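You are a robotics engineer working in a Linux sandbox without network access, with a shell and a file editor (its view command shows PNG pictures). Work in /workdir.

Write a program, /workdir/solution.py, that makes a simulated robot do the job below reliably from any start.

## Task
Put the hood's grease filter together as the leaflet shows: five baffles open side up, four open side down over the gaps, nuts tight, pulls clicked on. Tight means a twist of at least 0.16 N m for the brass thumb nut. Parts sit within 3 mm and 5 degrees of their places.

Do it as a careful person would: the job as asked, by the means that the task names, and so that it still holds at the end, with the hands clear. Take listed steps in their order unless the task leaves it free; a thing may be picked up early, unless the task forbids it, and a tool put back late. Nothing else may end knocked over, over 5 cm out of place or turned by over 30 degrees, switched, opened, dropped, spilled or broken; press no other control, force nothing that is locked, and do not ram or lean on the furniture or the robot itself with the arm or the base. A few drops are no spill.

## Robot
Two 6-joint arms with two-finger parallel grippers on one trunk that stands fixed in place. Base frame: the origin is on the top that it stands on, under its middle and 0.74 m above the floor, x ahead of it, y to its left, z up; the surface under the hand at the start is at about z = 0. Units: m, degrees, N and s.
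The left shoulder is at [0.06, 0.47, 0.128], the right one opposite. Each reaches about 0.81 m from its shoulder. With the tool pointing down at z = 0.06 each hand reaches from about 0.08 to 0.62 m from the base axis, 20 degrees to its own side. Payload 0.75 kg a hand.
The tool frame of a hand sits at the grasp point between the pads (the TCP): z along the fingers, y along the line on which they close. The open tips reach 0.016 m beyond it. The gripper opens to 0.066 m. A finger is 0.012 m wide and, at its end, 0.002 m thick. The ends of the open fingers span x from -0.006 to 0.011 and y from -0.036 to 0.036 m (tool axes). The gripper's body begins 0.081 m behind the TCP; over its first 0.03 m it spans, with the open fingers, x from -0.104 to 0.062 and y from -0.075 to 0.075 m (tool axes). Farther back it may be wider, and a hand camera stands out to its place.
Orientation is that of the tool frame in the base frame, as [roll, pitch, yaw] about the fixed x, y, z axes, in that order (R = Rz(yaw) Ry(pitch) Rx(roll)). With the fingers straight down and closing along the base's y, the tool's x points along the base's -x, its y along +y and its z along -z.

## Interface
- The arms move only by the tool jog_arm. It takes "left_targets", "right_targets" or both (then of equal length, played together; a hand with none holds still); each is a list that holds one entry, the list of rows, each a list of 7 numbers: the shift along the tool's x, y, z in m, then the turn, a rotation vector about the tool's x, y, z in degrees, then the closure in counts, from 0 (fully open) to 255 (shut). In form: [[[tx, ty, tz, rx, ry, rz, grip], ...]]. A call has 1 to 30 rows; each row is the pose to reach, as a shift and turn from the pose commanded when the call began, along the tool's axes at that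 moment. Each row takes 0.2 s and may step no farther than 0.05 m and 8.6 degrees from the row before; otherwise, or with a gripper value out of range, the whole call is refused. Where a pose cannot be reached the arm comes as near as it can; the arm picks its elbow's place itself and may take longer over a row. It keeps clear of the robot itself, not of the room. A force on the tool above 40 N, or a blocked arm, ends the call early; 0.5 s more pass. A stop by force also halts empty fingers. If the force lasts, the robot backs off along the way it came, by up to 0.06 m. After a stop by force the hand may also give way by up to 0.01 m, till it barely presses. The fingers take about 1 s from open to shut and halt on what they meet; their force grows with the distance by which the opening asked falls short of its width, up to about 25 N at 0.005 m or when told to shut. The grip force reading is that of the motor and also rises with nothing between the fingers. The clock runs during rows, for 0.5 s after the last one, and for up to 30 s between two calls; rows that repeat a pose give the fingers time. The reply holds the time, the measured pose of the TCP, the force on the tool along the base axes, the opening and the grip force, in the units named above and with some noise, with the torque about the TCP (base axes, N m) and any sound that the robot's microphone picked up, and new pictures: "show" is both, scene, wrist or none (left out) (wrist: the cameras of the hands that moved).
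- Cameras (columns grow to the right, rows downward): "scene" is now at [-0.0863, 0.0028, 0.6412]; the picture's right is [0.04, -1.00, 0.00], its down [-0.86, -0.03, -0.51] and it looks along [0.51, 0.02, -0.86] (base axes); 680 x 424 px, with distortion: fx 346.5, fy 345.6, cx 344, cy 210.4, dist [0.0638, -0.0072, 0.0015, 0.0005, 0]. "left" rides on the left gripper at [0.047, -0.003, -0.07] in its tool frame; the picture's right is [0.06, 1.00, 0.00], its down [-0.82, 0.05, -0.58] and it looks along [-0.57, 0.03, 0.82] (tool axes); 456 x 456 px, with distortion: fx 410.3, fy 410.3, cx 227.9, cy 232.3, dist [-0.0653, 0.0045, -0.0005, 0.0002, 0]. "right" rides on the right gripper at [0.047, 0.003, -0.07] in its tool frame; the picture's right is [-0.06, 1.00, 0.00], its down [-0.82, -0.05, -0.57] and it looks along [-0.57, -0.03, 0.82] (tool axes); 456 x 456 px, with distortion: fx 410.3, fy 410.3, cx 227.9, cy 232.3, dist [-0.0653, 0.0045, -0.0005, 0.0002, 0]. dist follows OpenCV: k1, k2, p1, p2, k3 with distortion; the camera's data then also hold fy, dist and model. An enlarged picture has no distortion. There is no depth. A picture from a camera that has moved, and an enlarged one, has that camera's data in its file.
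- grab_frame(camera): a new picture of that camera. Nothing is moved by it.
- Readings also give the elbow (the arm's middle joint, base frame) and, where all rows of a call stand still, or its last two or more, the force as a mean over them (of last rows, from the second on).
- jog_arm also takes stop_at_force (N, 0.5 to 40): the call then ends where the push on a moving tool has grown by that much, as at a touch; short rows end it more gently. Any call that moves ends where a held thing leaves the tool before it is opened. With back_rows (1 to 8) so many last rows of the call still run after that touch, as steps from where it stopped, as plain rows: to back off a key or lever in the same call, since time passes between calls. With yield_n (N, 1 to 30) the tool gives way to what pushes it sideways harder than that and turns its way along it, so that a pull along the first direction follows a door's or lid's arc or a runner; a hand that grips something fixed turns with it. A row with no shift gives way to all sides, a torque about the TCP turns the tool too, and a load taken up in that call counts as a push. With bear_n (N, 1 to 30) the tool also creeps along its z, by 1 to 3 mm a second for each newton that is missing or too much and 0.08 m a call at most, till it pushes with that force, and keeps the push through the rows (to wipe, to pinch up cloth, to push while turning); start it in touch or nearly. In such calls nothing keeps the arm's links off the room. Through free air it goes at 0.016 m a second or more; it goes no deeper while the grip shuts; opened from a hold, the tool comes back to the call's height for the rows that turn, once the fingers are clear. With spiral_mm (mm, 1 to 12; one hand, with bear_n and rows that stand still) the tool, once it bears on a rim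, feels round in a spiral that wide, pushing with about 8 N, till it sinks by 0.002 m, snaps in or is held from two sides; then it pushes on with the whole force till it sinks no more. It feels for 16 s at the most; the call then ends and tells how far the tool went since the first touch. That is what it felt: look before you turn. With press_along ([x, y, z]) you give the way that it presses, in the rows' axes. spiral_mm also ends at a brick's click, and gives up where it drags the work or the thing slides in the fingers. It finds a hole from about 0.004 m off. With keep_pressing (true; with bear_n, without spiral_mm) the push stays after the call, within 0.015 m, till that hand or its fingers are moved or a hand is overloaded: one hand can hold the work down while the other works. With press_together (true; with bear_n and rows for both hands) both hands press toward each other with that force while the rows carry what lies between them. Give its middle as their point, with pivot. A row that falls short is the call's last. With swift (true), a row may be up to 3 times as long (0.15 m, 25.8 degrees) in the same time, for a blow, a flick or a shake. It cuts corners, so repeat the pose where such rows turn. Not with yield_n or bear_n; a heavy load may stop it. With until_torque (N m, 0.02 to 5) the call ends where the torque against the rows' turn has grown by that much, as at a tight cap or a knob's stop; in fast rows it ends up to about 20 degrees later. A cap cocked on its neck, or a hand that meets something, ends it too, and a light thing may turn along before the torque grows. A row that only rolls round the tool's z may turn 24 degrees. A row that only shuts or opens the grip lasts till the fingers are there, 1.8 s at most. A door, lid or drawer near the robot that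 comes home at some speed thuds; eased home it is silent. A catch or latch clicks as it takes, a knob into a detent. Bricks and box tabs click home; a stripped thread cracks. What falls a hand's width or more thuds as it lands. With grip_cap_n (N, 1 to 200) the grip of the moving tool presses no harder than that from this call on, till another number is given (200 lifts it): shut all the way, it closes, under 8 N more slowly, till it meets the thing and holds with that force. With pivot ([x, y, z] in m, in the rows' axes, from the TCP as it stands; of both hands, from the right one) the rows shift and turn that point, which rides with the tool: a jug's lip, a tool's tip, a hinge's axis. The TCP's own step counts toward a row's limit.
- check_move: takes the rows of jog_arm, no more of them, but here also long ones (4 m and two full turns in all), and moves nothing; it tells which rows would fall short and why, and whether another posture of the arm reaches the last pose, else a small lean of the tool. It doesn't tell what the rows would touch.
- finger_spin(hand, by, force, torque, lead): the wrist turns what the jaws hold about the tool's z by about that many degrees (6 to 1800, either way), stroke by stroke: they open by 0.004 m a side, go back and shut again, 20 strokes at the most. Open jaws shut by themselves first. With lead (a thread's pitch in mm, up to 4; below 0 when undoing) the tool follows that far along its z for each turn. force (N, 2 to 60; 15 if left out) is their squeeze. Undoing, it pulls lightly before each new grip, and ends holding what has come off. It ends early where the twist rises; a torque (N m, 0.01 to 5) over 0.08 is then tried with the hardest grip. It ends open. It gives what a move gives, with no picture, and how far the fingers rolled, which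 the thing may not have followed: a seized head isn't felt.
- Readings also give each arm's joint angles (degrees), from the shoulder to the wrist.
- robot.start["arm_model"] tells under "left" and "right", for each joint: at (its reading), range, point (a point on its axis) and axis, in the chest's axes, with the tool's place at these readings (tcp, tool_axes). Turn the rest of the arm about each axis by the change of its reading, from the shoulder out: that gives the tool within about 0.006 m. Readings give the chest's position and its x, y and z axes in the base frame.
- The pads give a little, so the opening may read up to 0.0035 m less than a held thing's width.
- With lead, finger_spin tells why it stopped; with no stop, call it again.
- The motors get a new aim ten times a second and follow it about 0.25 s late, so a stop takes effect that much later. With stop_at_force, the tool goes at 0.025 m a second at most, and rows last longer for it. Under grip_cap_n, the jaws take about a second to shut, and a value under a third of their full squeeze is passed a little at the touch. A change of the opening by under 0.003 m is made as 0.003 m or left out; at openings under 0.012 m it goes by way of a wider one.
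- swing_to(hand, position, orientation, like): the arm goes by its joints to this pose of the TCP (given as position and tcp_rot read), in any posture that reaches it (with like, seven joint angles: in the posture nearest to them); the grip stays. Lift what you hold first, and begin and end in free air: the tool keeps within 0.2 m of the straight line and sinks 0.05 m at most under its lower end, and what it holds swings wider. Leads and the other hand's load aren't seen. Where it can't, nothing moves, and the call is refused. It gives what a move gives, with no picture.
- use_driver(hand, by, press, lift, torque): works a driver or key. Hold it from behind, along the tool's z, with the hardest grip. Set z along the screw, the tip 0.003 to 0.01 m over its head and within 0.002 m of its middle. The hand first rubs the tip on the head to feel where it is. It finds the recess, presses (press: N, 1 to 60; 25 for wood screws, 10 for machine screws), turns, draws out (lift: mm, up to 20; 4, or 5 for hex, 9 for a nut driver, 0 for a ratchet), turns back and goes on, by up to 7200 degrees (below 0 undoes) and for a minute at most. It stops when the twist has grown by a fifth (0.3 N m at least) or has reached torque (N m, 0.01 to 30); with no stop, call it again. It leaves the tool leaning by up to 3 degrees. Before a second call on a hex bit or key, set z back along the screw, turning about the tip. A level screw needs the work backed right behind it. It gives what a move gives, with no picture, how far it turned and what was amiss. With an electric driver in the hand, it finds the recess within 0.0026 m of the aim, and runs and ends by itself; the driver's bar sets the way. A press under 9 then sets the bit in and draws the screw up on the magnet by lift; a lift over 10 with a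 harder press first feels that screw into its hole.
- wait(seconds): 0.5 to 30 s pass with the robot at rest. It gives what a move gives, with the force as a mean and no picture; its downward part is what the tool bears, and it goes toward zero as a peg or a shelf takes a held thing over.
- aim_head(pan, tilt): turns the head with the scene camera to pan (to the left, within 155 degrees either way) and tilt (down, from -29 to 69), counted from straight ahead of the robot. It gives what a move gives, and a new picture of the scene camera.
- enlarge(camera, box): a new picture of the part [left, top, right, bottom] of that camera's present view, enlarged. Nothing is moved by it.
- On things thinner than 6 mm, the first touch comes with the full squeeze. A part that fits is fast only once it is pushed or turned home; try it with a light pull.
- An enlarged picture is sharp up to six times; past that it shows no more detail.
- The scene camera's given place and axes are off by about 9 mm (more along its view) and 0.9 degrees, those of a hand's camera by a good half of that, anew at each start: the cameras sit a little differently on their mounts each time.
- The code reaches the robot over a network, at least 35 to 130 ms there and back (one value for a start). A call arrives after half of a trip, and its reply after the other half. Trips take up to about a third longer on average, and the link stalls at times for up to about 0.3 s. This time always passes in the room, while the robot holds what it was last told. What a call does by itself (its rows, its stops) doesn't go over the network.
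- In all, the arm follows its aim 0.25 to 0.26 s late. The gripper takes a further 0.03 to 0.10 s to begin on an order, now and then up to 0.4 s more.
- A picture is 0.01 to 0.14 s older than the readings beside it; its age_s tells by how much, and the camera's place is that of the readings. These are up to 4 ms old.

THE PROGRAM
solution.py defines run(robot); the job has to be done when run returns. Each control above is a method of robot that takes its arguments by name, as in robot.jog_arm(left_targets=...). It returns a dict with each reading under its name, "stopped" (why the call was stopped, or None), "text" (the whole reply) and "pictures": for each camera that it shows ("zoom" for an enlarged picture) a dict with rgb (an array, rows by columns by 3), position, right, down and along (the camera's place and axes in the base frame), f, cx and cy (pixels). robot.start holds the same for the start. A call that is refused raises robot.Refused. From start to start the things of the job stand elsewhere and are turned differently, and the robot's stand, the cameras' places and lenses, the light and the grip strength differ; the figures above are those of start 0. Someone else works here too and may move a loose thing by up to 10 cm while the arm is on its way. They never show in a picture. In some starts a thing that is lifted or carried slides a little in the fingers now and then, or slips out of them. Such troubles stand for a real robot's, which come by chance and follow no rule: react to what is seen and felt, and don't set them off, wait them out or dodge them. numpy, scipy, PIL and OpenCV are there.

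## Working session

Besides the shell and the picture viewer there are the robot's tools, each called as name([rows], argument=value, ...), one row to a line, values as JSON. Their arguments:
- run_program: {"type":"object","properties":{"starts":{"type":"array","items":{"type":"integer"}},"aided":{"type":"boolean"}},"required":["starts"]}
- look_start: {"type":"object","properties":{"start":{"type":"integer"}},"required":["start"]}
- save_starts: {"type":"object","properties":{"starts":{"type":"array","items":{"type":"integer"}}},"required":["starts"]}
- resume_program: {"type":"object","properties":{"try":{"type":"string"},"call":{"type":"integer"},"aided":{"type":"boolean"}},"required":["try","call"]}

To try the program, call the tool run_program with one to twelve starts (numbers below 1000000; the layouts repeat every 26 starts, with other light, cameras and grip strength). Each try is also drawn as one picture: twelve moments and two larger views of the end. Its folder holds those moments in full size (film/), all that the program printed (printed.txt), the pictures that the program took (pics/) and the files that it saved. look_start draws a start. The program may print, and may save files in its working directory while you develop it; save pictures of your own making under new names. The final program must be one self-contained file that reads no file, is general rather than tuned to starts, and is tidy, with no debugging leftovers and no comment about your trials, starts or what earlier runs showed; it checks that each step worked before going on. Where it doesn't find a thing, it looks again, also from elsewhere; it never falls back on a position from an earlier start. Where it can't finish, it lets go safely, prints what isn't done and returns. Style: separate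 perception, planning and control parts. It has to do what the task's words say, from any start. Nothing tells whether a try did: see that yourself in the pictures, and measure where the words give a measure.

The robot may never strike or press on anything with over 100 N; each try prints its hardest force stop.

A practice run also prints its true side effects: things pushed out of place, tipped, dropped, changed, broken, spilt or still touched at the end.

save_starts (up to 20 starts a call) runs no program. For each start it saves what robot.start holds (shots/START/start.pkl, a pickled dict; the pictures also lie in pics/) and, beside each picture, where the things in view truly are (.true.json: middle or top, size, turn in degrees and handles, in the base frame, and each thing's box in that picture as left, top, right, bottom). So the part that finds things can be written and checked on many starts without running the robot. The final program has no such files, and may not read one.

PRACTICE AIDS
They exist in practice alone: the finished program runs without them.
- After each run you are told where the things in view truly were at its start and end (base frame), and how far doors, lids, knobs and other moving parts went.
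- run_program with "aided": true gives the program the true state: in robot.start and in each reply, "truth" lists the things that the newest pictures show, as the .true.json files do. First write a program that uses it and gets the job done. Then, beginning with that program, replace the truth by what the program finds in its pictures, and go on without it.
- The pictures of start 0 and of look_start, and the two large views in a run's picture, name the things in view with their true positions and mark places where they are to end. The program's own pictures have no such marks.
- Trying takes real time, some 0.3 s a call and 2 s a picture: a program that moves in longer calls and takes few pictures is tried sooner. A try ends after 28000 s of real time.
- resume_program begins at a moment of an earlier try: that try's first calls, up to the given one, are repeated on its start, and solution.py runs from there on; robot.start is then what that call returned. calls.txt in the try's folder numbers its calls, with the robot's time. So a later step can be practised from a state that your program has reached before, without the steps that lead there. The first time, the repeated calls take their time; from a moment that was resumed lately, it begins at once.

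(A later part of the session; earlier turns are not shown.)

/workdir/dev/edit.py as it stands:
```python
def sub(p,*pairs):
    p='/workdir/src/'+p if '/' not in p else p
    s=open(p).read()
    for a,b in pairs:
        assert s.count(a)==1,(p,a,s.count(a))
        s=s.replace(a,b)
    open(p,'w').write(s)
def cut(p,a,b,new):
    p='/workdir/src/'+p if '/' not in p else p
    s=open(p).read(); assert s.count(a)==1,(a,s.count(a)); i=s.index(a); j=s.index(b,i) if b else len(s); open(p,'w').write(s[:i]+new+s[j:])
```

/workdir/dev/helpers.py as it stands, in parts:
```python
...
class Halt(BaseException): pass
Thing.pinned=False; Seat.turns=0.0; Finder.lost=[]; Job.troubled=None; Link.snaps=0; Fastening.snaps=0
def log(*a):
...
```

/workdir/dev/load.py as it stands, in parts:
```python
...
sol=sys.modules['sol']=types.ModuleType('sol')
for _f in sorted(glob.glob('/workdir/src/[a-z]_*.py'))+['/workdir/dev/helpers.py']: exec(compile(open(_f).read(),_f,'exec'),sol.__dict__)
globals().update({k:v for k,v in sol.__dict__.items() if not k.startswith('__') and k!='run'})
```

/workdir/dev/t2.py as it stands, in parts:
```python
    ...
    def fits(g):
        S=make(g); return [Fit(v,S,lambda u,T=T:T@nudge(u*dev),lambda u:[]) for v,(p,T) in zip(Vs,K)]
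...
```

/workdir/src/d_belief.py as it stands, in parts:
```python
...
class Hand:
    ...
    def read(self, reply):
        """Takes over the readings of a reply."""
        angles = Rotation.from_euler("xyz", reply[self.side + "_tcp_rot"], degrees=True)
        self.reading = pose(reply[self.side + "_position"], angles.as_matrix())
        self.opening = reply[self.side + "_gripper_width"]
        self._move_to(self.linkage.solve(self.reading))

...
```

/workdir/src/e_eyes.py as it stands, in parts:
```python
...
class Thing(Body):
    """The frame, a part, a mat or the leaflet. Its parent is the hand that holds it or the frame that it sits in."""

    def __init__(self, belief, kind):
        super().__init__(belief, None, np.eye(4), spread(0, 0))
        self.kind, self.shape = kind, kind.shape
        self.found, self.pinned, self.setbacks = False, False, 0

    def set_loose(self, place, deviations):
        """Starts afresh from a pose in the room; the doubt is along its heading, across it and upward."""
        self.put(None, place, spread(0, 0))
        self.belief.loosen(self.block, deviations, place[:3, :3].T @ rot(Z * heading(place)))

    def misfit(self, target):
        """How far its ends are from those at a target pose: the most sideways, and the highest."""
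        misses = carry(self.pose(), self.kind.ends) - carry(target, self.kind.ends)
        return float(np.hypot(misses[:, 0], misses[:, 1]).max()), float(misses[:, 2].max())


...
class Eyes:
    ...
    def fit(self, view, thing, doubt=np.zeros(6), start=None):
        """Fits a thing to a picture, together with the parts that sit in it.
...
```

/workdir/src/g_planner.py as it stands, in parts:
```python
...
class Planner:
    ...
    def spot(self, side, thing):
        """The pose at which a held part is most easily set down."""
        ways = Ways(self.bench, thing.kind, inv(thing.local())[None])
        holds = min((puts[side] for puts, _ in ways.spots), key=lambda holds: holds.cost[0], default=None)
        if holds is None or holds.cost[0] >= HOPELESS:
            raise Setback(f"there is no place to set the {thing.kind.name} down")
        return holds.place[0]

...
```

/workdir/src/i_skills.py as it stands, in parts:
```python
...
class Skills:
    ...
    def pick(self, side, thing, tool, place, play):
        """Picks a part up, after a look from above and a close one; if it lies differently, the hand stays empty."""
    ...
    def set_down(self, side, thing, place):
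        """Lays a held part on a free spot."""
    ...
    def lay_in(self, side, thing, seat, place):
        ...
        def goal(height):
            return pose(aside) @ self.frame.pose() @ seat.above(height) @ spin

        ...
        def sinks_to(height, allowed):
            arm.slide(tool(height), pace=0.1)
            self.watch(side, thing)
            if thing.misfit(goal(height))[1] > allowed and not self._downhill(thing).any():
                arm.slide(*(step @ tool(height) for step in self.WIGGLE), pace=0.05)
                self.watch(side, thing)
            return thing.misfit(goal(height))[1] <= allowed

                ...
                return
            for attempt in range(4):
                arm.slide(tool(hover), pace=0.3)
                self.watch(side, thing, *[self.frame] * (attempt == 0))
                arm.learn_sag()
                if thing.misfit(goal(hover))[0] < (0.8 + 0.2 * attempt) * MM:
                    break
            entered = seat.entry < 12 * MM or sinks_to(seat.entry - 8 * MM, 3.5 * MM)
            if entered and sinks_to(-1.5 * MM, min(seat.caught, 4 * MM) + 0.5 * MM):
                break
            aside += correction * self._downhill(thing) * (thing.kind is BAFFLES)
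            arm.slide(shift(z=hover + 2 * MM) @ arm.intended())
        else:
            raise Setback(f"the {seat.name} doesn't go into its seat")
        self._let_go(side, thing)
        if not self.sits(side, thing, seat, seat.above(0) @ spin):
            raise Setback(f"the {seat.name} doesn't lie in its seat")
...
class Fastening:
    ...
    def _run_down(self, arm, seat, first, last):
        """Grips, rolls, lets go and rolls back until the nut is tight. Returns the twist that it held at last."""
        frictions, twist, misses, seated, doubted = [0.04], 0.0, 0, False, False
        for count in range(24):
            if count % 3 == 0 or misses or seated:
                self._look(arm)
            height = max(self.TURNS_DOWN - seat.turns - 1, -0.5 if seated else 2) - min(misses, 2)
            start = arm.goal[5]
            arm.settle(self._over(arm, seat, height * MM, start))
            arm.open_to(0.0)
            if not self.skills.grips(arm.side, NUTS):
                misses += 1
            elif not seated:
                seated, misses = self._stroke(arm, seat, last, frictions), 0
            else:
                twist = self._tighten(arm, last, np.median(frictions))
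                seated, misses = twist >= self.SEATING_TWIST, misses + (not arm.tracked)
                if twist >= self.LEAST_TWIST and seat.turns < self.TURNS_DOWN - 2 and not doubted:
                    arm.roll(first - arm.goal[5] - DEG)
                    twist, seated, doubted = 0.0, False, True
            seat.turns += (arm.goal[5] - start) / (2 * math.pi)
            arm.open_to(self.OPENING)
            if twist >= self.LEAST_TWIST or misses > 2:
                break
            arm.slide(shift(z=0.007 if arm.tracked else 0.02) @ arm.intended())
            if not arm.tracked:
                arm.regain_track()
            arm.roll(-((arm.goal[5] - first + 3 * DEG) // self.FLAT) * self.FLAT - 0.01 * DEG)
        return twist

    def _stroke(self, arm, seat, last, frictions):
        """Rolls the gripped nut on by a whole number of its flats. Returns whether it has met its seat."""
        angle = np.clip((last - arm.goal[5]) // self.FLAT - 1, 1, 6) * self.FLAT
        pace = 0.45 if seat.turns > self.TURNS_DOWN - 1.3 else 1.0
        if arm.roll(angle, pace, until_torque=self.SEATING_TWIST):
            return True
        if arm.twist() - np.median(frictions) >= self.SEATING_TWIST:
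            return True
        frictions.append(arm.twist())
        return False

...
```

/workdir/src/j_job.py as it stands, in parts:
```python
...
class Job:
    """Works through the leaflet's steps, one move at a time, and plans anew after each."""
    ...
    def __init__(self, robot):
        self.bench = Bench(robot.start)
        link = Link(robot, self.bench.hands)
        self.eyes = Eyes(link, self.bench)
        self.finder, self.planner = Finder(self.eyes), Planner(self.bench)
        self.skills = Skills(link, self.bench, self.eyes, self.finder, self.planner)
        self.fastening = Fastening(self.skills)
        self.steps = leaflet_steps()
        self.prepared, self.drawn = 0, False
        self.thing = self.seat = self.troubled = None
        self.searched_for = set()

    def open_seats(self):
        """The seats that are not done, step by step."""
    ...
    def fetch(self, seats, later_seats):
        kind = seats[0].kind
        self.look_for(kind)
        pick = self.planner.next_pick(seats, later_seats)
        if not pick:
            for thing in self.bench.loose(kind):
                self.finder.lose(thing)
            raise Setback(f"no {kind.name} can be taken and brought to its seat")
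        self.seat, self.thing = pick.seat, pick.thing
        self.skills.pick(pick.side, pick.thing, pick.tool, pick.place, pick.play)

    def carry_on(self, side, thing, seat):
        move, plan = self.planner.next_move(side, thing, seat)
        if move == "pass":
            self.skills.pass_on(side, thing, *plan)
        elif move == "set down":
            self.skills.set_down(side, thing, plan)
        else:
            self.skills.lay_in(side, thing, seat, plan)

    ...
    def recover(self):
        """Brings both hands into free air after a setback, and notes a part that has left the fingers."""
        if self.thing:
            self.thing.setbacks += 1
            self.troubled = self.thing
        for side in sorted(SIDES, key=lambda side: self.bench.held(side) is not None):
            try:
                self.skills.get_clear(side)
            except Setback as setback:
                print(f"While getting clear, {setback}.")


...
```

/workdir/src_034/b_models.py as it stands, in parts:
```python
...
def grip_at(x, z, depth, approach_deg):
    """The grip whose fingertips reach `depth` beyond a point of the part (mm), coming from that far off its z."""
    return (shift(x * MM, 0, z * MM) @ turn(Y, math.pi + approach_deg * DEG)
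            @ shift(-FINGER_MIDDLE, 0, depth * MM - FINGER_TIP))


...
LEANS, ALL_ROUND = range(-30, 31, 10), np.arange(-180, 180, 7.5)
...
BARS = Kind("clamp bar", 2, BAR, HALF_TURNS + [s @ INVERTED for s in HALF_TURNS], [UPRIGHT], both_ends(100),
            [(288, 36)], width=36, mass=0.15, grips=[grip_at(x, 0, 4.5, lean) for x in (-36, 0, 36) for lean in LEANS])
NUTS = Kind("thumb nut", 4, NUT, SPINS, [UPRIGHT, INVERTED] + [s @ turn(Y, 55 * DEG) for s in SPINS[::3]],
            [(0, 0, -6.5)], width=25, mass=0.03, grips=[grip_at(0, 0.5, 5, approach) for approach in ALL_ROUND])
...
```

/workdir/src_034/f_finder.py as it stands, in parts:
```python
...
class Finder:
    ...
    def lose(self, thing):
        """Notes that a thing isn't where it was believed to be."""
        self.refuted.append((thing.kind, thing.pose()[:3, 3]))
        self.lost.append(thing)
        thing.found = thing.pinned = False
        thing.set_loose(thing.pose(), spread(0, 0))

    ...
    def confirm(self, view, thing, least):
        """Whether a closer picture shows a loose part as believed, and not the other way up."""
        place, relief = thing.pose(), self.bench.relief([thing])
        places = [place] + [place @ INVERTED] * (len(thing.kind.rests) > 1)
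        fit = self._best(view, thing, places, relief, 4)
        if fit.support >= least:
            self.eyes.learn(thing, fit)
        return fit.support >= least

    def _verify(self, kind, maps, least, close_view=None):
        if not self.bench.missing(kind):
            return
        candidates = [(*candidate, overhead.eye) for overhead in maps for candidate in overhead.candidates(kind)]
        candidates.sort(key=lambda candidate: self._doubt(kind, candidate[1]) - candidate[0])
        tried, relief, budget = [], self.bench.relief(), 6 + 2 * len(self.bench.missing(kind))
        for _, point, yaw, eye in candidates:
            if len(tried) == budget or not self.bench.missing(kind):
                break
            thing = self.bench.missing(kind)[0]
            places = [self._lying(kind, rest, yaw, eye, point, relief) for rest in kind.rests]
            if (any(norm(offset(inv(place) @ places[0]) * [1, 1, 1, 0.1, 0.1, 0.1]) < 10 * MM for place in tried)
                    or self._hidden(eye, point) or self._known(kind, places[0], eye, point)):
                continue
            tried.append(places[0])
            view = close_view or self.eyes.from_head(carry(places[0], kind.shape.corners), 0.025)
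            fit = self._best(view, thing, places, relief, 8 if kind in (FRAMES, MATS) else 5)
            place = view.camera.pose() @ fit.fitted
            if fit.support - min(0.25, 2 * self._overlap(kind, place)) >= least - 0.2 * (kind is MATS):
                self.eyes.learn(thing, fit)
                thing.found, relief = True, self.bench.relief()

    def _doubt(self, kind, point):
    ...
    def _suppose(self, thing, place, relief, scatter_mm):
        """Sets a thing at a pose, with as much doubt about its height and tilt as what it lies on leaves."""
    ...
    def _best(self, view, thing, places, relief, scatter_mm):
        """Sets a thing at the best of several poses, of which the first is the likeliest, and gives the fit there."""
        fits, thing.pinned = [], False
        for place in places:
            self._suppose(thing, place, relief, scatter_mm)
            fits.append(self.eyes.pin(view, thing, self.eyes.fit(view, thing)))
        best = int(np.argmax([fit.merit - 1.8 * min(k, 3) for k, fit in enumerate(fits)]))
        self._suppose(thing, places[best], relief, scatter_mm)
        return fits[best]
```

```bash
cd /workdir/dev; cat > /tmp/e4.py <<'EOF'
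from edit import *
sub('e_eyes.py',('''    """The frame, a part, a mat or the leaflet. Its parent is the hand that holds it or the frame that it sits in."""
''','''    """The frame, a part, a mat or the leaflet. Its parent is the hand that holds it or the frame that it sits in.

    It is `pinned` once its ends have been seen. `sureness` is the merit by which its way up beat the other one.
    """
'''),
('self.found, self.pinned, self.setbacks = False, False, 0','self.found, self.pinned, self.sureness, self.setbacks = False, False, 0.0, 0'))
sub('f_finder.py',
('''        thing.found = thing.pinned = False
''','''        thing.found, thing.pinned, thing.sureness = False, False, 0.0
'''),
('''        fit = self._best(view, thing, places, relief, 4)
''','''        fit, _ = self._best(view, thing, places, relief, 4)
'''),
('''            fit = self._best(view, thing, places, relief, 8 if kind in (FRAMES, MATS) else 5)
''','''            fit, lead = self._best(view, thing, places, relief, 8 if kind in (FRAMES, MATS) else 5)
'''),
('''                thing.found, relief = True, self.bench.relief()
''','''                thing.found, thing.sureness = True, lead * (kind is BAFFLES)
                relief = self.bench.relief()
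'''),
('''        """Sets a thing at the best of several poses, of which the first is the likeliest, and gives the fit there."""
''','''        """Sets a thing at the best of some poses, of which the first is the likeliest; gives the fit and its lead."""
'''),
('''        best = int(np.argmax([fit.merit - 1.8 * min(k, 3) for k, fit in enumerate(fits)]))
        self._suppose(thing, places[best], relief, scatter_mm)
        return fits[best]''','''        head_start = np.clip(0.6 * thing.sureness, 1.8, 12)
        merits = np.array([fit.merit - head_start * min(k, 3) for k, fit in enumerate(fits)])
        best = int(merits.argmax())
        self._suppose(thing, places[best], relief, scatter_mm)
        return fits[best], merits[best] - np.delete(merits, best).max(initial=0)'''))
sub('j_job.py',
('''        self.searched_for = set()

''','''        self.searched_for, self.setbacks_in_hand = set(), 0

'''),
('''        self.seat, self.thing = pick.seat, pick.thing
''','''        self.seat, self.thing, self.setbacks_in_hand = pick.seat, pick.thing, 0
'''),
('''    def carry_on(self, side, thing, seat):
''','''    def carry_on(self, side, thing, seat):
        """Takes a held part one move nearer to its seat. One that keeps giving trouble is laid down and found anew."""
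        if self.setbacks_in_hand >= 2:
            self.setbacks_in_hand = 0
            self.skills.set_down(side, thing, self.planner.spot(side, thing))
            self.finder.lose(thing)
            return
'''),
('''            self.troubled = self.thing
''','''            self.troubled = self.thing
            self.setbacks_in_hand += 1
'''))
s=open('helpers.py').read()
s=s.replace("Thing.pinned=False;","Thing.pinned=False; Thing.sureness=0.0; Job.setbacks_in_hand=0;")
open('helpers.py','w').write(s)
EOF
PYTHONPATH=. python3 /tmp/e4.py; cd /workdir; awk -F'[][ ]' '$2>=350 && $2<=470' runs/034_start101/log.txt | grep -v " dq \| frame 0\." | cut -c1-185 | grep -v "ok w bar\|ok H bar" | head -120
```

```text
[350 520s]   try clamp bar (442 350 20.9 yaw -89.5 tilt 0.0)
[351 522s]   slid l 65 [ 0.9 -0.5  0.6 -0.1 -0.1  0.1] [0. 1. 2.]
[353 524s]   slid l 34 [ 1.  -0.5 -1.   0.  -0.1  0.1] [3. 1. 2.]
[354 524s]   open l 0 -> 35.3 [ 0. -0.  5.] [ 0.7 -1.2 -1.7 -0.2  0.   0.1]
[355 526s]   slid l 102 [ 0.6  0.  -3.3  0.   0.4 -0.1] [ 2. -0. -5.]
[356 526s]   TRUTH bar err [-2.8  1.5 -0. ] frame err [ 1.   4.2 -0. ] foot/top err [0.7 0.2] true rel [118. 339.  90.] yaw -90.0 -89.0 tilt 0
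[356 526s] CK real 1416 cpu 102 open [2, 4, 2]
[356 526s] MOVE seat left (447 14 30.8 yaw -88.8 tilt 0.1) held [  2.1  -0.1  12.5   0.1 -10.    0.1] 0.1s
[358 530s]   TRUTH bar err [-0.7  1.9  0.2] frame err [ 1.   4.1 -0. ] foot/top err [-0.2  0.6] true rel [121.   0.  89.] yaw -89.0 -89.0 tilt 1
[359 532s]   slid l 62 [-1.4  0.6 -7.   0.4  0.5 -0.3] [ 4. -4.  0.]
[361 532s]   TRUTH bar err [0.2 1.2 0.7] frame err [ 0.8  4.2 -0. ] foot/top err [ 0.4 -0.2] true rel [119.   2.  49.] yaw -90.0 -89.0 tilt 1
[361 532s]   misfit 2.5 -6.4 [-1.8  0.6 -7.2  0.4  0.5 -0.3]
[362 534s]   slid l 74 [ 2.  -0.7  4.9 -0.1 -0.5  0.4] [ 7. -7. -1.]
[363 534s]   TRUTH bar err [-0.3  1.7 -0.1] frame err [ 0.8  4.2 -0. ] foot/top err [0.3 0.4] true rel [123.   0.  62.] yaw -89.0 -89.0 tilt 0
[363 534s]   misfit 2.3 5.3 [ 1.6 -0.9  5.1 -0.1 -0.4  0.3]
[364 536s]   slid l 67 [ 0.7 -0.9 -2.1 -0.2 -0.1 -0.1] [ 11. -11.  -2.]
[365 536s]   TRUTH bar err [0.4 1.5 0.7] frame err [ 0.8  4.2 -0. ] foot/top err [0.1 0.2] true rel [121.   0.  54.] yaw -89.0 -89.0 tilt 0
[365 536s]   misfit 1.2 -1.8 [ 0.3 -1.1 -2.1 -0.2 -0.1 -0.1]
[366 538s]   slid l 64 [ 0.1 -0.9  8.2 -0.5 -0.5 -0.1] [-5.  6. -3.]
[367 538s]   TRUTH bar err [-0.2  1.7 -0.1] frame err [ 0.8  4.1 -0. ] foot/top err [0.7 0. ] true rel [121.   0.  52.] yaw -89.0 -89.0 tilt 0
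[367 538s]   misfit 0.9 8.1 [-0.3 -0.8  8.1  0.1 -0.4  0. ]
[368 543s]   slid l 56 [ 0.2  0.3 -0.1  0.1  0.  -0. ] [ 11. -11.  -1.]
[369 543s]   TRUTH bar err [0.1 2.  0.1] frame err [ 0.7  4.1 -0. ] foot/top err [ 1.8 -1.6] true rel [121.   1.  44.] yaw -89.0 -89.0 tilt 1
[369 543s]   misfit 0.5 0.5 [0.  0.5 0.3 0.1 0.  0. ]
[370 545s]   slid l 46 [ 0.5  0.6  4.2 -0.  -0.   0. ] [-2.  3.  4.]
[371 545s]   TRUTH bar err [1.3 2.  0.9] frame err [-0.7  3.2 -0. ] foot/top err [ 1.8 -1.1] true rel [121.   2.  33.] yaw -89.0 -89.0 tilt 1
[371 545s]   misfit 1.9 4.7 [ 1.3  0.9  4.6  0.   0.  -0.2]
[372 550s]   slid l 46 [ 1.3  0.4  4.4 -0.  -0.1 -0. ] [  9. -10.  -1.]
[373 550s]   TRUTH bar err [1.8 2.3 1. ] frame err [-0.5  3.4 -0. ] foot/top err [ 1.8 -0.9] true rel [120.   1.  33.] yaw -89.0 -89.0 tilt 1
[373 550s]   misfit 0.8 4.7 [ 0.8  0.2  4.7 -0.  -0.1 -0. ]
[374 552s]   slid l 72 [ 0.8  1.6  2.   0.1 -0.2  0.2] [-2.  0. -4.]
[375 552s]   TRUTH bar err [0.8 2.2 0.6] frame err [-0.4  3.5 -0. ] foot/top err [0.1 0.1] true rel [120.   2.  59.] yaw -89.0 -89.0 tilt 1
[376 554s]   slid l 70 [ 0.7 -0.6  0.4 -0.1 -0.3  0.3] [ 11. -12.  -0.]
[378 554s]   TRUTH bar err [0.6 1.1 0. ] frame err [ 0.5  4.1 -0. ] foot/top err [-0.3  0.3] true rel [120.   1.  57.] yaw -89.0 -89.0 tilt 0
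[378 554s]   misfit 1.3 0.4 [-0.5 -0.6  0.2 -0.1 -0.2  0.4]
[379 556s]   slid l 71 [ 0.7  1.1  1.6 -0.2  0.1 -0.1] [-6.  5. -3.]
[380 556s]   TRUTH bar err [0.4 1.8 0.2] frame err [ 0.5  4.1 -0. ] foot/top err [ 0.6 -0.2] true rel [121.   2.  58.] yaw -89.0 -89.0 tilt 0
[380 556s]   misfit 1.2 1.7 [ 0.3  1.1  1.4 -0.2  0.2 -0.1]
[381 557s]   slid l 72 [ 2.2 -1.7  2.4 -0.1 -0.5 -0.3] [ 2. -2.  0.]
[382 557s]   TRUTH bar err [0.5 1.1 0.1] frame err [ 0.6  4.  -0. ] foot/top err [-0.2  0.4] true rel [122.   0.  59.] yaw -89.0 -89.0 tilt 0
[382 557s]   misfit 2.6 2.4 [ 1.5 -1.6  2.3 -0.  -0.4 -0.3]
[383 559s]   slid l 69 [ 0.6 -0.3 -0.2 -0.2 -0.   0.2] [ 7. -9. -2.]
[384 559s]   TRUTH bar err [0.2 1.5 0.7] frame err [ 0.6  4.1 -0. ] foot/top err [0.2 0. ] true rel [121.   1.  56.] yaw -89.0 -89.0 tilt 0
[384 559s]   misfit 0.6 0.1 [ 0.2 -0.2 -0.2 -0.1  0.   0.2]
[385 561s]   slid l 57 [ 0.  -0.2  0.8 -0.2  0.1  0.1] [-0. -0. -1.]
[386 561s]   TRUTH bar err [1.1 1.7 0.6] frame err [ 0.4  4.  -0. ] foot/top err [-0.   0.2] true rel [120.   1.  44.] yaw -89.0 -89.0 tilt 0
[386 561s]   misfit 0.3 1.2 [ 0.1 -0.1  0.8 -0.2  0.1  0.1]
[386 561s]   misfit 0.3 1.2 [ 0.1 -0.1  0.8 -0.2  0.1  0.1]
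[387 564s]   slid l 46 [-0.1  1.2  4.  -0.4  0.   0.1] [ 2. -3.  7.]
[388 564s]   TRUTH bar err [0.7 1.8 0.6] frame err [ 0.3  4.  -0. ] foot/top err [0.5 0.7] true rel [120.   2.  33.] yaw -89.0 -89.0 tilt 0
[388 564s]   misfit 1.2 5.1 [-0.3  1.1  4.3 -0.4 -0.1  0.1]
[389 568s]   slid l 47 [ 1.2 -0.6  5.1 -0.1 -0.2  0. ] [ 8. -7. -2.]
[390 568s]   TRUTH bar err [0.9 2.1 0.3] frame err [ 0.2  3.9 -0. ] foot/top err [-0.2  0.7] true rel [121.   0.  34.] yaw -89.0 -89.0 tilt 0
[390 568s]   misfit 1.2 5.3 [ 0.9 -0.6  5.  -0.1 -0.2  0. ]
[391 570s]   slid l 65 [-1.5  2.5 -4.5  0.2  0.2 -0. ] [ 1. -2. -4.]
[392 570s]   TRUTH bar err [0.9 2.1 0.1] frame err [ 0.2  4.  -0. ] foot/top err [0.5 0.5] true rel [118.   3.  53.] yaw -89.0 -89.0 tilt 0
[393 572s]   slid l 69 [-0.7  1.3  0.1 -0.  -0.1 -0. ] [-1.  1. -2.]
[395 572s]   TRUTH bar err [ 0.   0.8 -0.2] frame err [ 0.7  4.4 -0. ] foot/top err [-0.4 -0.1] true rel [119.   3.  57.] yaw -89.0 -89.0 tilt 0
[395 572s]   misfit 2.4 0.0 [-2.   1.1 -0.  -0.   0.  -0.1]
[396 574s]   slid l 69 [-1.4  1.5  0.   0.2  0.2  0.2] [-5.  6. -1.]
[397 574s]   TRUTH bar err [ 0.9  1.3 -0. ] frame err [ 0.7  4.3 -0. ] foot/top err [0.5 0.3] true rel [118.   3.  57.] yaw -89.0 -89.0 tilt 0
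[397 574s]   misfit 2.9 0.4 [-2.1  1.6  0.1  0.1  0.2  0.2]
[398 576s]   slid l 66 [-0.1  1.1 -3.   0.6  0.4 -0.1] [-8.  9. -4.]
[399 576s]   TRUTH bar err [0.5 1.  0.2] frame err [ 0.7  4.4 -0. ] foot/top err [ 0.6 -0.3] true rel [120.   3.  54.] yaw -89.0 -89.0 tilt 1
[399 576s]   misfit 1.5 -1.6 [-0.6  1.2 -2.6  0.5  0.5 -0.2]
[400 577s]   slid l 66 [ 0.7  0.5 -3.2  0.3  0.3  0.3] [ 11. -11.  -1.]
[401 577s]   TRUTH bar err [0.2 1.3 0.6] frame err [ 0.7  4.4 -0. ] foot/top err [0.8 0.4] true rel [121.   2.  53.] yaw -89.0 -89.0 tilt 1
[401 577s]   misfit 0.9 -2.7 [ 0.1  0.5 -3.2  0.3  0.3  0.3]
[402 579s]   slid l 58 [ 0.5 -0.8  1.8 -0.   0.   0.1] [  9. -10.  -1.]
[403 579s]   TRUTH bar err [1.4 1.2 0.5] frame err [ 0.5  4.3 -0. ] foot/top err [0.4 0.5] true rel [120.   1.  45.] yaw -89.0 -89.0 tilt 0
[403 579s]   misfit 0.8 1.7 [ 0.4 -0.6  1.7  0.  -0.   0.1]
[403 579s]   misfit 0.8 1.7 [ 0.4 -0.6  1.7  0.  -0.   0.1]
[404 582s]   slid l 46 [ 0.7 -0.7  4.1 -0.1 -0.  -0.2] [ 2. -2.  7.]
[405 582s]   TRUTH bar err [1.6 1.3 0.9] frame err [ 0.4  4.2 -0. ] foot/top err [0.6 0.1] true rel [120.   1.  33.] yaw -89.0 -89.0 tilt 0
[405 582s]   misfit 1.0 4.7 [ 0.6 -0.4  4.6 -0.1 -0.1 -0.2]
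[406 586s]   slid l 46 [ 1.3 -0.5  4.7 -0.4 -0.5 -0. ] [10. -9.  1.]
[407 586s]   TRUTH bar err [1.1 1.3 0.2] frame err [ 0.3  4.2 -0. ] foot/top err [-0.2  0.5] true rel [121.   1.  34.] yaw -89.0 -89.0 tilt 0
[407 586s]   misfit 1.2 5.7 [ 1.1 -0.5  4.9 -0.4 -0.5 -0. ]
[408 588s]   slid l 71 [ 0.3 -0.1  1.1 -0.1 -0.1 -0.2] [-2.  2. -5.]
[409 588s]   TRUTH bar err [1.1 1.5 0.6] frame err [ 0.3  4.3 -0. ] foot/top err [0.1 1.1] true rel [120.   1.  58.] yaw -89.0 -89.0 tilt 0
[410 590s]   slid l 73 [ 0.6 -0.7  3.5 -0.3 -0.2 -0.2] [ 7. -9. -1.]
[412 590s]   TRUTH bar err [ 0.5  0.9 -0.2] frame err [ 0.6  4.3 -0. ] foot/top err [0.1 0.5] true rel [120.   1.  60.] yaw -89.0 -89.0 tilt 0
[412 590s]   misfit 1.3 3.5 [-0.6 -0.8  3.  -0.3 -0.1 -0.2]
[413 592s]   slid l 67 [ 0.3  0.6 -2.5  0.4  0.2  0.1] [-9. 10. -2.]
[414 592s]   TRUTH bar err [0.8 1.3 0.5] frame err [ 0.6  4.3 -0. ] foot/top err [ 0.4 -0.6] true rel [120.   2.  54.] yaw -89.0 -89.0 tilt 1
[414 592s]   misfit 0.7 -1.7 [-0.3  0.5 -2.4  0.4  0.2  0.1]
[415 594s]   slid l 53 [ 0.2 -0.5 -3.7 -0.   0.  -0.3] [ 11. -10.  -2.]
[416 594s]   TRUTH bar err [1.7 1.3 0.1] frame err [ 0.4  4.3 -0. ] foot/top err [1.  0.1] true rel [120.   1.  40.] yaw -89.0 -89.0 tilt 0
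[416 594s]   misfit 1.1 -3.7 [ 0.7 -0.4 -3.7  0.  -0.1 -0.2]
[416 594s]   misfit 1.1 -3.7 [ 0.7 -0.4 -3.7  0.  -0.1 -0.2]
[417 596s]   slid l 46 [-0.3  0.9  4.2 -0.3 -0.1 -0.2] [-6.  7.  5.]
[418 596s]   TRUTH bar err [1.4 1.7 0.5] frame err [ 0.4  4.3 -0. ] foot/top err [-0.4  0.2] true rel [119.   2.  33.] yaw -89.0 -89.0 tilt 0
[418 596s]   misfit 1.4 4.7 [-0.6  1.   4.2 -0.3 -0.1 -0.2]
[419 602s]   slid l 46 [ 0.8 -0.2  4.7 -0.3 -0.4  0.1] [ 10. -11.   1.]
[420 602s]   TRUTH bar err [ 1.5  1.7 -0.1] frame err [ 0.4  4.3 -0. ] foot/top err [-0.1  0.9] true rel [120.   1.  34.] yaw -89.0 -89.0 tilt 0
[420 602s]   misfit 0.7 5.2 [ 0.5 -0.   4.6 -0.3 -0.4  0.1]
[421 603s]   slid l 64 [-1.2  1.4 -5.1  0.2  0.2  0.2] [ 1. -2. -5.]
[421 603s] SETBACK the clamp bar doesn't go into its seat
[422 605s]   slid l 105 [-1.1  0.6 -0.3 -0.1  0.   0.1] [-8.  9. -4.]
[422 605s] CK real 1644 cpu 113 open [2, 4, 2]
[422 605s] MOVE pass left (337 -4 206.2 yaw 169.4 tilt 83.5) held [  1.9   0.1  12.5   0.1 -11.3  -0. ] then [-34.4   0.   14.    0.  -10.    0. ] 0.2s
[426 612s]   TRUTH bar err [0.6 0.8 0.7] frame err [ 1.   4.2 -0. ] foot/top err [-0.   0.4] true rel [  9. -27. 210.] yaw -35.0 -89.0 tilt 107
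[429 619s]   slid r 257 [-0.9 -1.5 -1.7 -0.2 -0.1 -0. ] [-3. -4. -1.]
[431 621s]   slid r 245 [-0.  -0.2 -1.5  0.1 -0.  -0. ] [-4. -4. -1.]
[432 622s]   open r 0 -> 35.3 [-2. -4.  0.] [ 0.6  0.7 -0.9  0.2  0.  -0. ]
[433 623s]   open l 54 -> 54.4 [ 3. -4. -2.] [ 1.5  1.9  1.8 -0.4  0.5  0.4]
[434 625s]   slid l 199 [-0.1 -0.6  2.  -0.2 -0.2 -0.2] [ 4. -3. -2.]
[436 630s]   TRUTH bar err [ 0.9  1.1 -0.5] frame err [ 1.   4.3 -0. ] foot/top err [-0.3  0.3] true rel [  9. -25. 211.] yaw -35.0 -89.0 tilt 107
[436 630s] CK real 1696 cpu 114 open [2, 4, 2]
[436 630s] MOVE seat right (447 14 30.8 yaw 91.3 tilt 0.1) held [-33.2  -0.1  13.2  -0.   -9.5  -0.1] 0.1s
[439 636s]   TRUTH bar err [ 0.7  2.1 -0.3] frame err [ 1.   4.2 -0. ] foot/top err [0.1 0.1] true rel [120.   2.  88.] yaw 91.0 -89.0 tilt 179
[440 638s]   slid r 66 [-0.7  0.2 -4.2 -0.2  0.   0.1] [6. 5. 1.]
[442 638s]   TRUTH bar err [1.2 1.6 0. ] frame err [ 0.8  4.2 -0. ] foot/top err [-0.1 -1. ] true rel [120.   1.  52.] yaw 91.0 -89.0 tilt 179
[442 638s]   misfit 0.3 -4.8 [ 0.1 -0.3 -4.8  0.  -0.1  0. ]
[443 641s]   slid r 57 [-1.  -0.2  0.4 -0.1 -0.  -0. ] [-1. -1.  0.]
[444 641s]   TRUTH bar err [ 1.5  1.3 -0. ] frame err [ 0.9  4.2 -0. ] foot/top err [-0.3 -0.8] true rel [119.   1.  44.] yaw 91.0 -89.0 tilt 179
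[444 641s]   misfit 0.8 0.3 [-0.6 -0.5  0.2 -0.1  0.  -0. ]
[444 641s]   misfit 0.8 0.3 [-0.6 -0.5  0.2 -0.1  0.  -0. ]
[445 643s]   slid r 45 [-0.8  0.5  2.   0.1 -0.1 -0. ] [1. 1. 1.]
[446 643s]   TRUTH bar err [0.8 1.8 0. ] frame err [ 0.9  4.2 -0. ] foot/top err [-0.1 -1. ] true rel [120.   1.  31.] yaw 91.0 -89.0 tilt 179
```

```bash
cd /workdir/dev; cat > /tmp/e5.py <<'EOF'
from edit import *
sub('b_models.py',
('''            [(288, 36)], width=36, mass=0.15, grips=[grip_at(x, 0, 4.5, lean) for x in (-36, 0, 36) for lean in LEANS])''',
'''            [(288, 36)], width=36, mass=0.15,
            grips=[grip_at(x, 0, 4.5, lean) for x in (-36, -12, 12, 36) for lean in LEANS])'''))
sub('i_skills.py',
('''            if entered and sinks_to(-1.5 * MM, min(seat.caught, 4 * MM) + 0.5 * MM):''',
'''            if entered and sinks_to(-1.5 * MM, 8 * MM if thing.kind is BARS else min(seat.caught, 4 * MM) + 0.5 * MM):'''))
EOF
PYTHONPATH=. python3 /tmp/e5.py; cd /workdir; awk -F'[][ ]' '$2>=500 && $2<=695' runs/034_start101/log.txt | grep "roll\|stroke\|tight\|SETB\|open r 0\|open l 0\|misfit\|UPRIGHT\|STOP\|TRUTH" | cut -c1-150 | sed 's/  */ /g' | head -120
```

```text
[501 714s] misfit 0.3 -0.6 [-0.3 0.1 -0.6 -0. 0.1 -0. ]
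[501 714s] TRUTH nut err [ 1.9 1.8 -0.8] frame err [ 0.7 3.8 -0. ] foot/top err [-0.4 -0.3] true rel [121. -99. 47.] yaw -112.0 -89.0 tilt 0
[501 714s] UPRIGHT right [-168. 6.]
[510 729s] open r 0 -> 23.8 [ 9. 10. 2.] [-0.4 1.9 -0.5 0.3 -0.3 0.2]
[511 730s] roll -78 twist 0.05 z 63.2 w 23.4 [4. 3. 2.] 
[511 730s] stroke from turns 0.00 
[516 737s] open r 0 -> 23.0 [1. 1. 4.] [-0.5 1.2 -0.2 0.1 -0. 0.1]
[517 738s] roll -78 twist 0.07 z 62.1 w 23.0 [5. 3. 9.] 
[517 738s] stroke from turns 0.25 
[523 746s] open r 0 -> 23.0 [-0. -0. 5.] [-0.2 0.1 -0.3 0.1 0.2 -0. ]
[524 748s] roll -78 twist 0.06 z 62.6 w 23.0 [-1. -0. 1.] 
[524 748s] stroke from turns 0.50 
[532 757s] open r 0 -> 23.0 [2. 2. 0.] [ 0.3 0.5 0.3 0. -0.2 0. ]
[533 758s] roll -78 twist 0.03 z 63.0 w 23.0 [-3. -3. -4.] 
[533 758s] stroke from turns 0.75 
[540 768s] open r 0 -> 23.0 [-3. -2. -1.] [ 0.1 0.2 0.5 0. 0. -0. ]
[541 770s] roll -78 twist 0.04 z 64.2 w 23.0 [ 1. 0. -0.] 
[541 770s] stroke from turns 1.00 
[546 776s] open r 0 -> 23.0 [-0. 0. 5.] [-0.6 0.7 -1.5 -0. 0. 0.1]
[547 778s] roll -78 twist 0.03 z 61.7 w 23.0 [1. 1. 5.] 
[547 778s] stroke from turns 1.25 
[553 785s] open r 0 -> 23.0 [1. 1. 6.] [-0.1 -0.2 -0.9 -0. -0. 0. ]
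[554 787s] roll -78 twist 0.05 z 60.7 w 23.0 [-2. -3. 8.] 
[554 787s] stroke from turns 1.50 
[559 794s] open r 0 -> 23.0 [2. 2. 5.] [-0.9 0.8 -0.8 0.1 0.1 0.1]
[560 796s] roll -78 twist 0.05 z 59.5 w 23.0 [3. 1. 3.] 
[560 796s] stroke from turns 1.75 
[566 804s] open r 0 -> 23.0 [-4. -4. 2.] [-0.3 0.9 -0. 0. 0. -0. ]
[567 805s] roll -78 twist 0.00 z 62.2 w 23.0 [-5. -3. 0.] 
[567 805s] stroke from turns 2.00 
[573 812s] open r 0 -> 23.0 [-1. -2. 5.] [ 0.8 -0.6 -0.3 -0.1 -0.1 -0.2]
[574 814s] roll -78 twist 0.05 z 60.3 w 23.0 [0. 0. 6.] 
[574 814s] stroke from turns 2.25 
[579 820s] open r 0 -> 23.0 [-3. -4. 4.] [-0.3 0.4 -0.3 0. 0. 0. ]
[580 822s] roll -78 twist 0.01 z 61.4 w 23.0 [-7. -7. 2.] 
[580 822s] stroke from turns 2.50 
[585 829s] open r 0 -> 23.0 [1. 1. 5.] [-0.1 -0.2 -1.1 0. 0. -0.1]
[586 830s] roll -78 twist 0.01 z 61.1 w 23.0 [-5. -4. 4.] 
[586 830s] stroke from turns 2.75 
[592 838s] open r 0 -> 23.0 [-3. -2. 3.] [-0.5 0.4 -1.3 -0.3 -0.1 0.2]
[593 840s] roll -78 twist 0.05 z 57.9 w 23.0 [-5. -4. 4.] 
[593 840s] stroke from turns 3.00 
[598 847s] open r 0 -> 23.0 [-0. 2. 5.] [-0.1 -0. -1.1 0.1 0.1 -0. ]
[599 848s] roll -78 twist 0.02 z 59.7 w 23.0 [-3. -4. 4.] 
[599 848s] stroke from turns 3.25 
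[604 855s] open r 0 -> 23.0 [1. 1. 5.] [-0.1 0.2 -0.6 0. 0. 0. ]
[605 857s] roll -78 twist 0.00 z 59.3 w 23.0 [-5. -4. 3.] 
[605 857s] stroke from turns 3.50 
[611 864s] open r 0 -> 23.0 [-5. -5. 2.] [-0.1 -0.1 -1.3 -0.1 0.1 -0. ]
[612 866s] roll -78 twist 0.05 z 57.1 w 23.0 [-4. -4. 2.] 
[612 866s] stroke from turns 3.75 
[617 873s] open r 0 -> 23.0 [-1. 0. 5.] [ 0.1 0.5 -0.9 0.2 0. -0. ]
[618 875s] roll -78 twist 0.04 z 58.7 w 23.0 [-4. -3. 8.] 
[618 875s] stroke from turns 4.00 
[623 882s] open r 0 -> 23.0 [6. 5. 0.] [-0.8 0.9 -0.1 0.1 -0.1 0. ]
[624 883s] roll -78 twist 0.01 z 59.0 w 23.0 [ 0. -0. -0.] 
[624 883s] stroke from turns 4.25 
[631 891s] open r 0 -> 23.0 [-6. -7. 0.] [ 0. -0.8 -1. -0.2 0.3 -0. ]
[632 892s] roll -78 twist -0.02 z 57.3 w 23.0 [-6. -6. 2.] 
[632 892s] stroke from turns 4.50 
[638 900s] open r 0 -> 23.0 [5. 6. 0.] [-0.7 0.5 0.6 0.1 0.1 0.3]
[639 902s] roll -78 twist 0.01 z 58.9 w 23.0 [ 5. 6. -1.] 
[639 902s] stroke from turns 4.75 
[644 909s] open r 0 -> 23.0 [-2. -3. 4.] [-0.3 -0. -0.5 -0.1 -0.1 0. ]
[645 910s] roll -78 twist 0.03 z 60.6 w 23.0 [-1. -2. 6.] 
[645 910s] stroke from turns 5.00 
[651 917s] open r 0 -> 23.0 [-3. -3. 2.] [ 0.6 -0.8 -0.3 -0.1 -0.1 0. ]
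[652 920s] roll -78 twist 0.08 z 58.1 w 23.0 [-8. -8. 1.] 
[652 920s] stroke from turns 5.25 
[657 927s] open r 0 -> 23.0 [2. 3. 0.] [-1.1 1. -1. 0.3 0.3 0.1]
[658 929s] roll -78 twist 0.04 z 59.6 w 23.0 [-4. -2. -0.] 
[658 929s] stroke from turns 5.50 
[663 936s] open r 0 -> 23.0 [1. 1. 5.] [ 1. 0.5 -0.1 0.2 -0.3 -0.1]
[664 940s] STOPPED jog_arm stopped in row 9 (right hand): the torque grew by the amount asked; the commanded pose is now the measured one
[664 940s] roll -87 twist -0.08 z 60.4 w 23.0 [3. 3. 2.] STOP
[664 940s] stroke from turns 5.75 seated
[671 946s] misfit 1.1 0.2 [-1.1 0.1 0.2 -0. -0.1 0. ]
[671 946s] TRUTH nut err [ 0.8 0.5 -0.4] frame err [ 1.1 4.8 -0. ] foot/top err [0. 0.] true rel [122. -97. 41.] yaw -115.0 -89.0 tilt 0
[671 946s] SETBACK the thumb nut isn't tight on its bar
[672 948s] UPRIGHT right [-168. 0.]
[678 956s] open r 0 -> 24.1 [-3. -1. 3.] [-0.2 -0. -1.3 -0.2 -0. 0.4]
[679 957s] STOPPED jog_arm stopped in row 3 (right hand): the torque grew by the amount asked; the commanded pose is now the measured one
[679 957s] roll -154 twist 0.01 z 57.2 w 23.4 [4. 4. 1.] STOP
[679 957s] stroke from turns 5.98 seated
[686 964s] open r 0 -> 23.4 [1. 2. 4.] [-0.3 0.1 -1.3 -0.3 -0.1 0.2]
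[687 965s] roll -146 twist 0.38 z 55.7 w 23.4 [ 1. -1. 2.] 
[688 966s] tightened 0.34 friction 0.04
[692 969s] misfit 0.4 -0.1 [-0.4 -0. -0.1 -0. -0. -0. ]
[692 969s] TRUTH nut err [1.2 0.2 0.3] frame err [ 0.8 4.8 -0. ] foot/top err [-0.3 -0.3] true rel [122. -97. 40.] yaw -138.0 -89.0 tilt 0
```

```bash
cd /workdir; for r in 78 79 81 82 83 85 98 99 101 102; do echo -n "$r: "; grep "tightened\|SETBACK the thumb" runs/034_start$r/log.txt | sed 's/.*tightened \([0-9.-]*\) friction \(.*\)/\1(\2)/; s/.*SETBACK.*/SB/' | tr '\n' ' '; echo; grep UPRIGHT runs/034_start$r/log.txt | sed 's/.*UPRIGHT//; s/  */ /g' | tr '\n' ' '; echo; done; grep -n "SETBACK" runs/034_start82/log.txt
```

```text
78: 0.27(0.04) 0.30(0.02) 0.30(0.03) 0.32(0.02) 
 right [-168. 168.]  right [-168. 168.]  left [-168. 168.]  left [-168. 168.]  right [-168. 168.]  left [-168. 168.] 
79: 0.31(0.04) 0.27(0.04) 0.29(0.04) 0.34(0.04) 
 right [-168. 168.]  right [-168. 168.]  right [-168. 168.]  right [-168. 168.]  right [-168. 168.]  right [-168. 168.] 
81: 0.27(0.04) 0.27(0.04) 0.32(0.02) 0.27(0.03) 
 right [-168. 168.]  right [-168. 168.]  left [-168. 168.]  left [-168. 168.]  right [-168. 168.]  left [-168. 168.] 
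82: 0.30(-0.01) SB SB 0.29(0.04) 0.29(0.03) SB 0.39(0.04) 
 right [-168. 168.]  right [-168. -78.]  right [-168. -90.]  right [-168. -90.]  left [-168. 168.]  left [ 6. 168.]  left [ 12. 168.]  right [-168. 168.]  left [-168. 168.] 
83: 0.27(0.04) 0.32(0.03) 0.29(0.03) 0.26(0.02) 
 right [-168. 168.]  right [-168. 168.]  left [-168. 168.]  left [-168. 168.]  right [-168. 168.]  left [-168. 168.] 
85: 0.33(0.02) 0.27(0.04) 0.31(0.05) 0.26(0.03) 
 right [-168. 168.]  right [-168. 168.]  left [-168. 168.]  left [-168. 168.]  right [-168. 168.]  left [-168. 168.] 
98: 0.22(0.05) 0.30(0.03) SB 0.33(0.04) 0.26(0.04) 
 right [-168. 168.]  right [-168. 168.]  left [-168. 168.]  left [-168. 168.]  right [-168. 168.]  left [-168. 168.]  left [-168. 168.] 
99: 0.30(0.04) 0.26(0.04) 0.29(0.02) 0.27(0.04) 
 right [-168. 168.]  right [-168. 168.]  left [-168. 168.]  left [-168. 168.]  right [-168. 168.]  left [-168. 168.] 
101: SB 0.34(0.04) 0.31(0.02) 0.32(0.05) 
 right [-168. 6.]  right [-168. 0.]  right [-168. 168.]  left [-168. 168.] 
102: 0.34(0.04) 0.34(0.03) 0.26(0.03) 0.28(0.03) 
 right [-168. 168.]  right [-168. 168.]  left [-168. 168.]  left [-168. 168.]  right [-168. 168.]  left [-168. 168.] 
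1489:[769 1018s] SETBACK the thumb nut isn't tight on its bar
1689:[931 1198s] SETBACK the thumb nut isn't tight on its bar
2141:[1253 1682s] SETBACK the thumb nut isn't tight on its bar
```

```bash
cd /workdir/dev; cat > /tmp/e6.py <<'EOF'
from edit import *
sub('i_skills.py',
('for count in range(24):','for count in range(64):'),
('angle = np.clip((last - arm.goal[5]) // self.FLAT - 1, 1, 6) * self.FLAT','angle = max((last - arm.goal[5] + 3 * DEG) // self.FLAT, 1) * self.FLAT'))
EOF
PYTHONPATH=. python3 /tmp/e6.py; cd /workdir; for r in 85 102 98; do grep "SETBACK" runs/034_start$r/log.txt | sed "s/^/$r /"; done; show(){ awk -F'[][ ]' -v a=$2 -v b=$3 '$2>=a && $2<=b' runs/034_start$1/log.txt | grep -v " dq \| frame [01]\.\|CK real" | cut -c1-230 | sed 's/  */ /g'; }; n=$(grep -m1 "SETBACK.*out of reach" runs/034_start85/log.txt | sed 's/\[\([0-9]*\) .*/\1/'); show 85 $((n-4)) $((n+2)); echo; n=$(grep -m1 "SETBACK.*out of reach" runs/034_start102/log.txt | sed 's/\[\([0-9]*\) .*/\1/'); show 102 $((n-5)) $((n+2))
```

```text
85 [276 383s] SETBACK the baffle isn't where it was
85 [964 1361s] SETBACK the right arm stopped: out of reach
102 [365 505s] SETBACK the baffle isn't where it was
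102 [762 1105s] SETBACK the right arm stopped: out of reach
102 [992 1449s] SETBACK the pull doesn't go into its seat
98 [304 447s] SETBACK the left arm stopped: stopped in row 6 (left hand): the held thing left the tool; the commanded pose is now the measured one
98 [674 982s] SETBACK the thumb nut isn't where it was
98 [1060 1587s] SETBACK the pull didn't snap on
[960 1358s] slid r 64 [ 3.8 4. 11.2 1.1 -1.4 -0.4] [3. 4. 2.]
[961 1358s] NO w pull 0.55 ext 78 u 3.9 [ 2.7 0. -0.7 0.1 19.3 -0. ] of 0.39/1 0.55/2 (#1)
[961 1358s] TRUTH pull err [-2.4 -2.1 2.1] frame err [ 0.4 -3.2 -0. ] foot/top err [ 4.8 -0.9] true rel [ 5. -129. 50.] yaw -136.0 -91.0 tilt 18
[961 1358s] misfit 6.5 10.6 [ 4.7 3.9 10.6 1.2 -1.3 -0.4]
[962 1360s] slid r 70 [ 0.6 0.1 1.5 -0.1 -0.1 -0.2] [ 2. 1. -2.]
[963 1360s] ok w pull 0.72 ext 77 u 4.4 [-1. 0.1 0.5 0. 22.2 -0.1] of 0.38/-0 0.72/12 (#1)
[963 1360s] TRUTH pull err [-2.7 -1.8 2. ] frame err [ 0.3 -3.3 -0. ] foot/top err [3.1 0.2] true rel [ 1. -134. 57.] yaw -136.0 -91.0 tilt 19
[964 1361s] TEXT jog_arm ["right hand out of reach, approached as far as the arm can: row 4 (row 4: the arm can't take that pose from this posture; short by 0.004 m and 3.0 degrees)"]
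[964 1361s] SETBACK the right arm stopped: out of reach
[965 1363s] slid r 105 [-4.4 -1.5 0. 0.2 0.3 0.2] [ 2. 0. -4.]
[965 1363s] MOVE pass right (332 47 163.5 yaw 82.4 tilt 122.3) held [ -1.3 0. 11.3 0.1 -62. 0. ] then [ -4. 0. -6. 0. 180. 0.] 0.8s

[759 1101s] try thumb nut (185 -472 6.4 yaw 165.0 tilt 0.8)
[759 1101s] ok w nut 0.87 ext 84 u 0.9 [ 2.3 -2.1 -0.1 0.3 0.4 -0. ] of 0.87/40 0.50/10 (#0)
[760 1103s] slid r 46 [-1.8 -0.1 -0. 0.4 0.5 -0.1] [ 1. -0. 2.]
[761 1103s] ok w nut 0.84 ext 88 u 0.5 [ 0.2 -0.1 -0.1 0.2 0.1 0. ] of 0.84/41 0.84/41 (#0)
[762 1105s] TEXT jog_arm ["right hand out of reach, approached as far as the arm can: row 5 (row 5: the arm would meet the robot's body; short by 0.003 m and 0.0 degrees)"]
[762 1105s] SETBACK the right arm stopped: out of reach
[763 1107s] slid r 104 [-3.7 0.7 -1. -0.2 0.7 0.5] [-0. 0. -3.]
```

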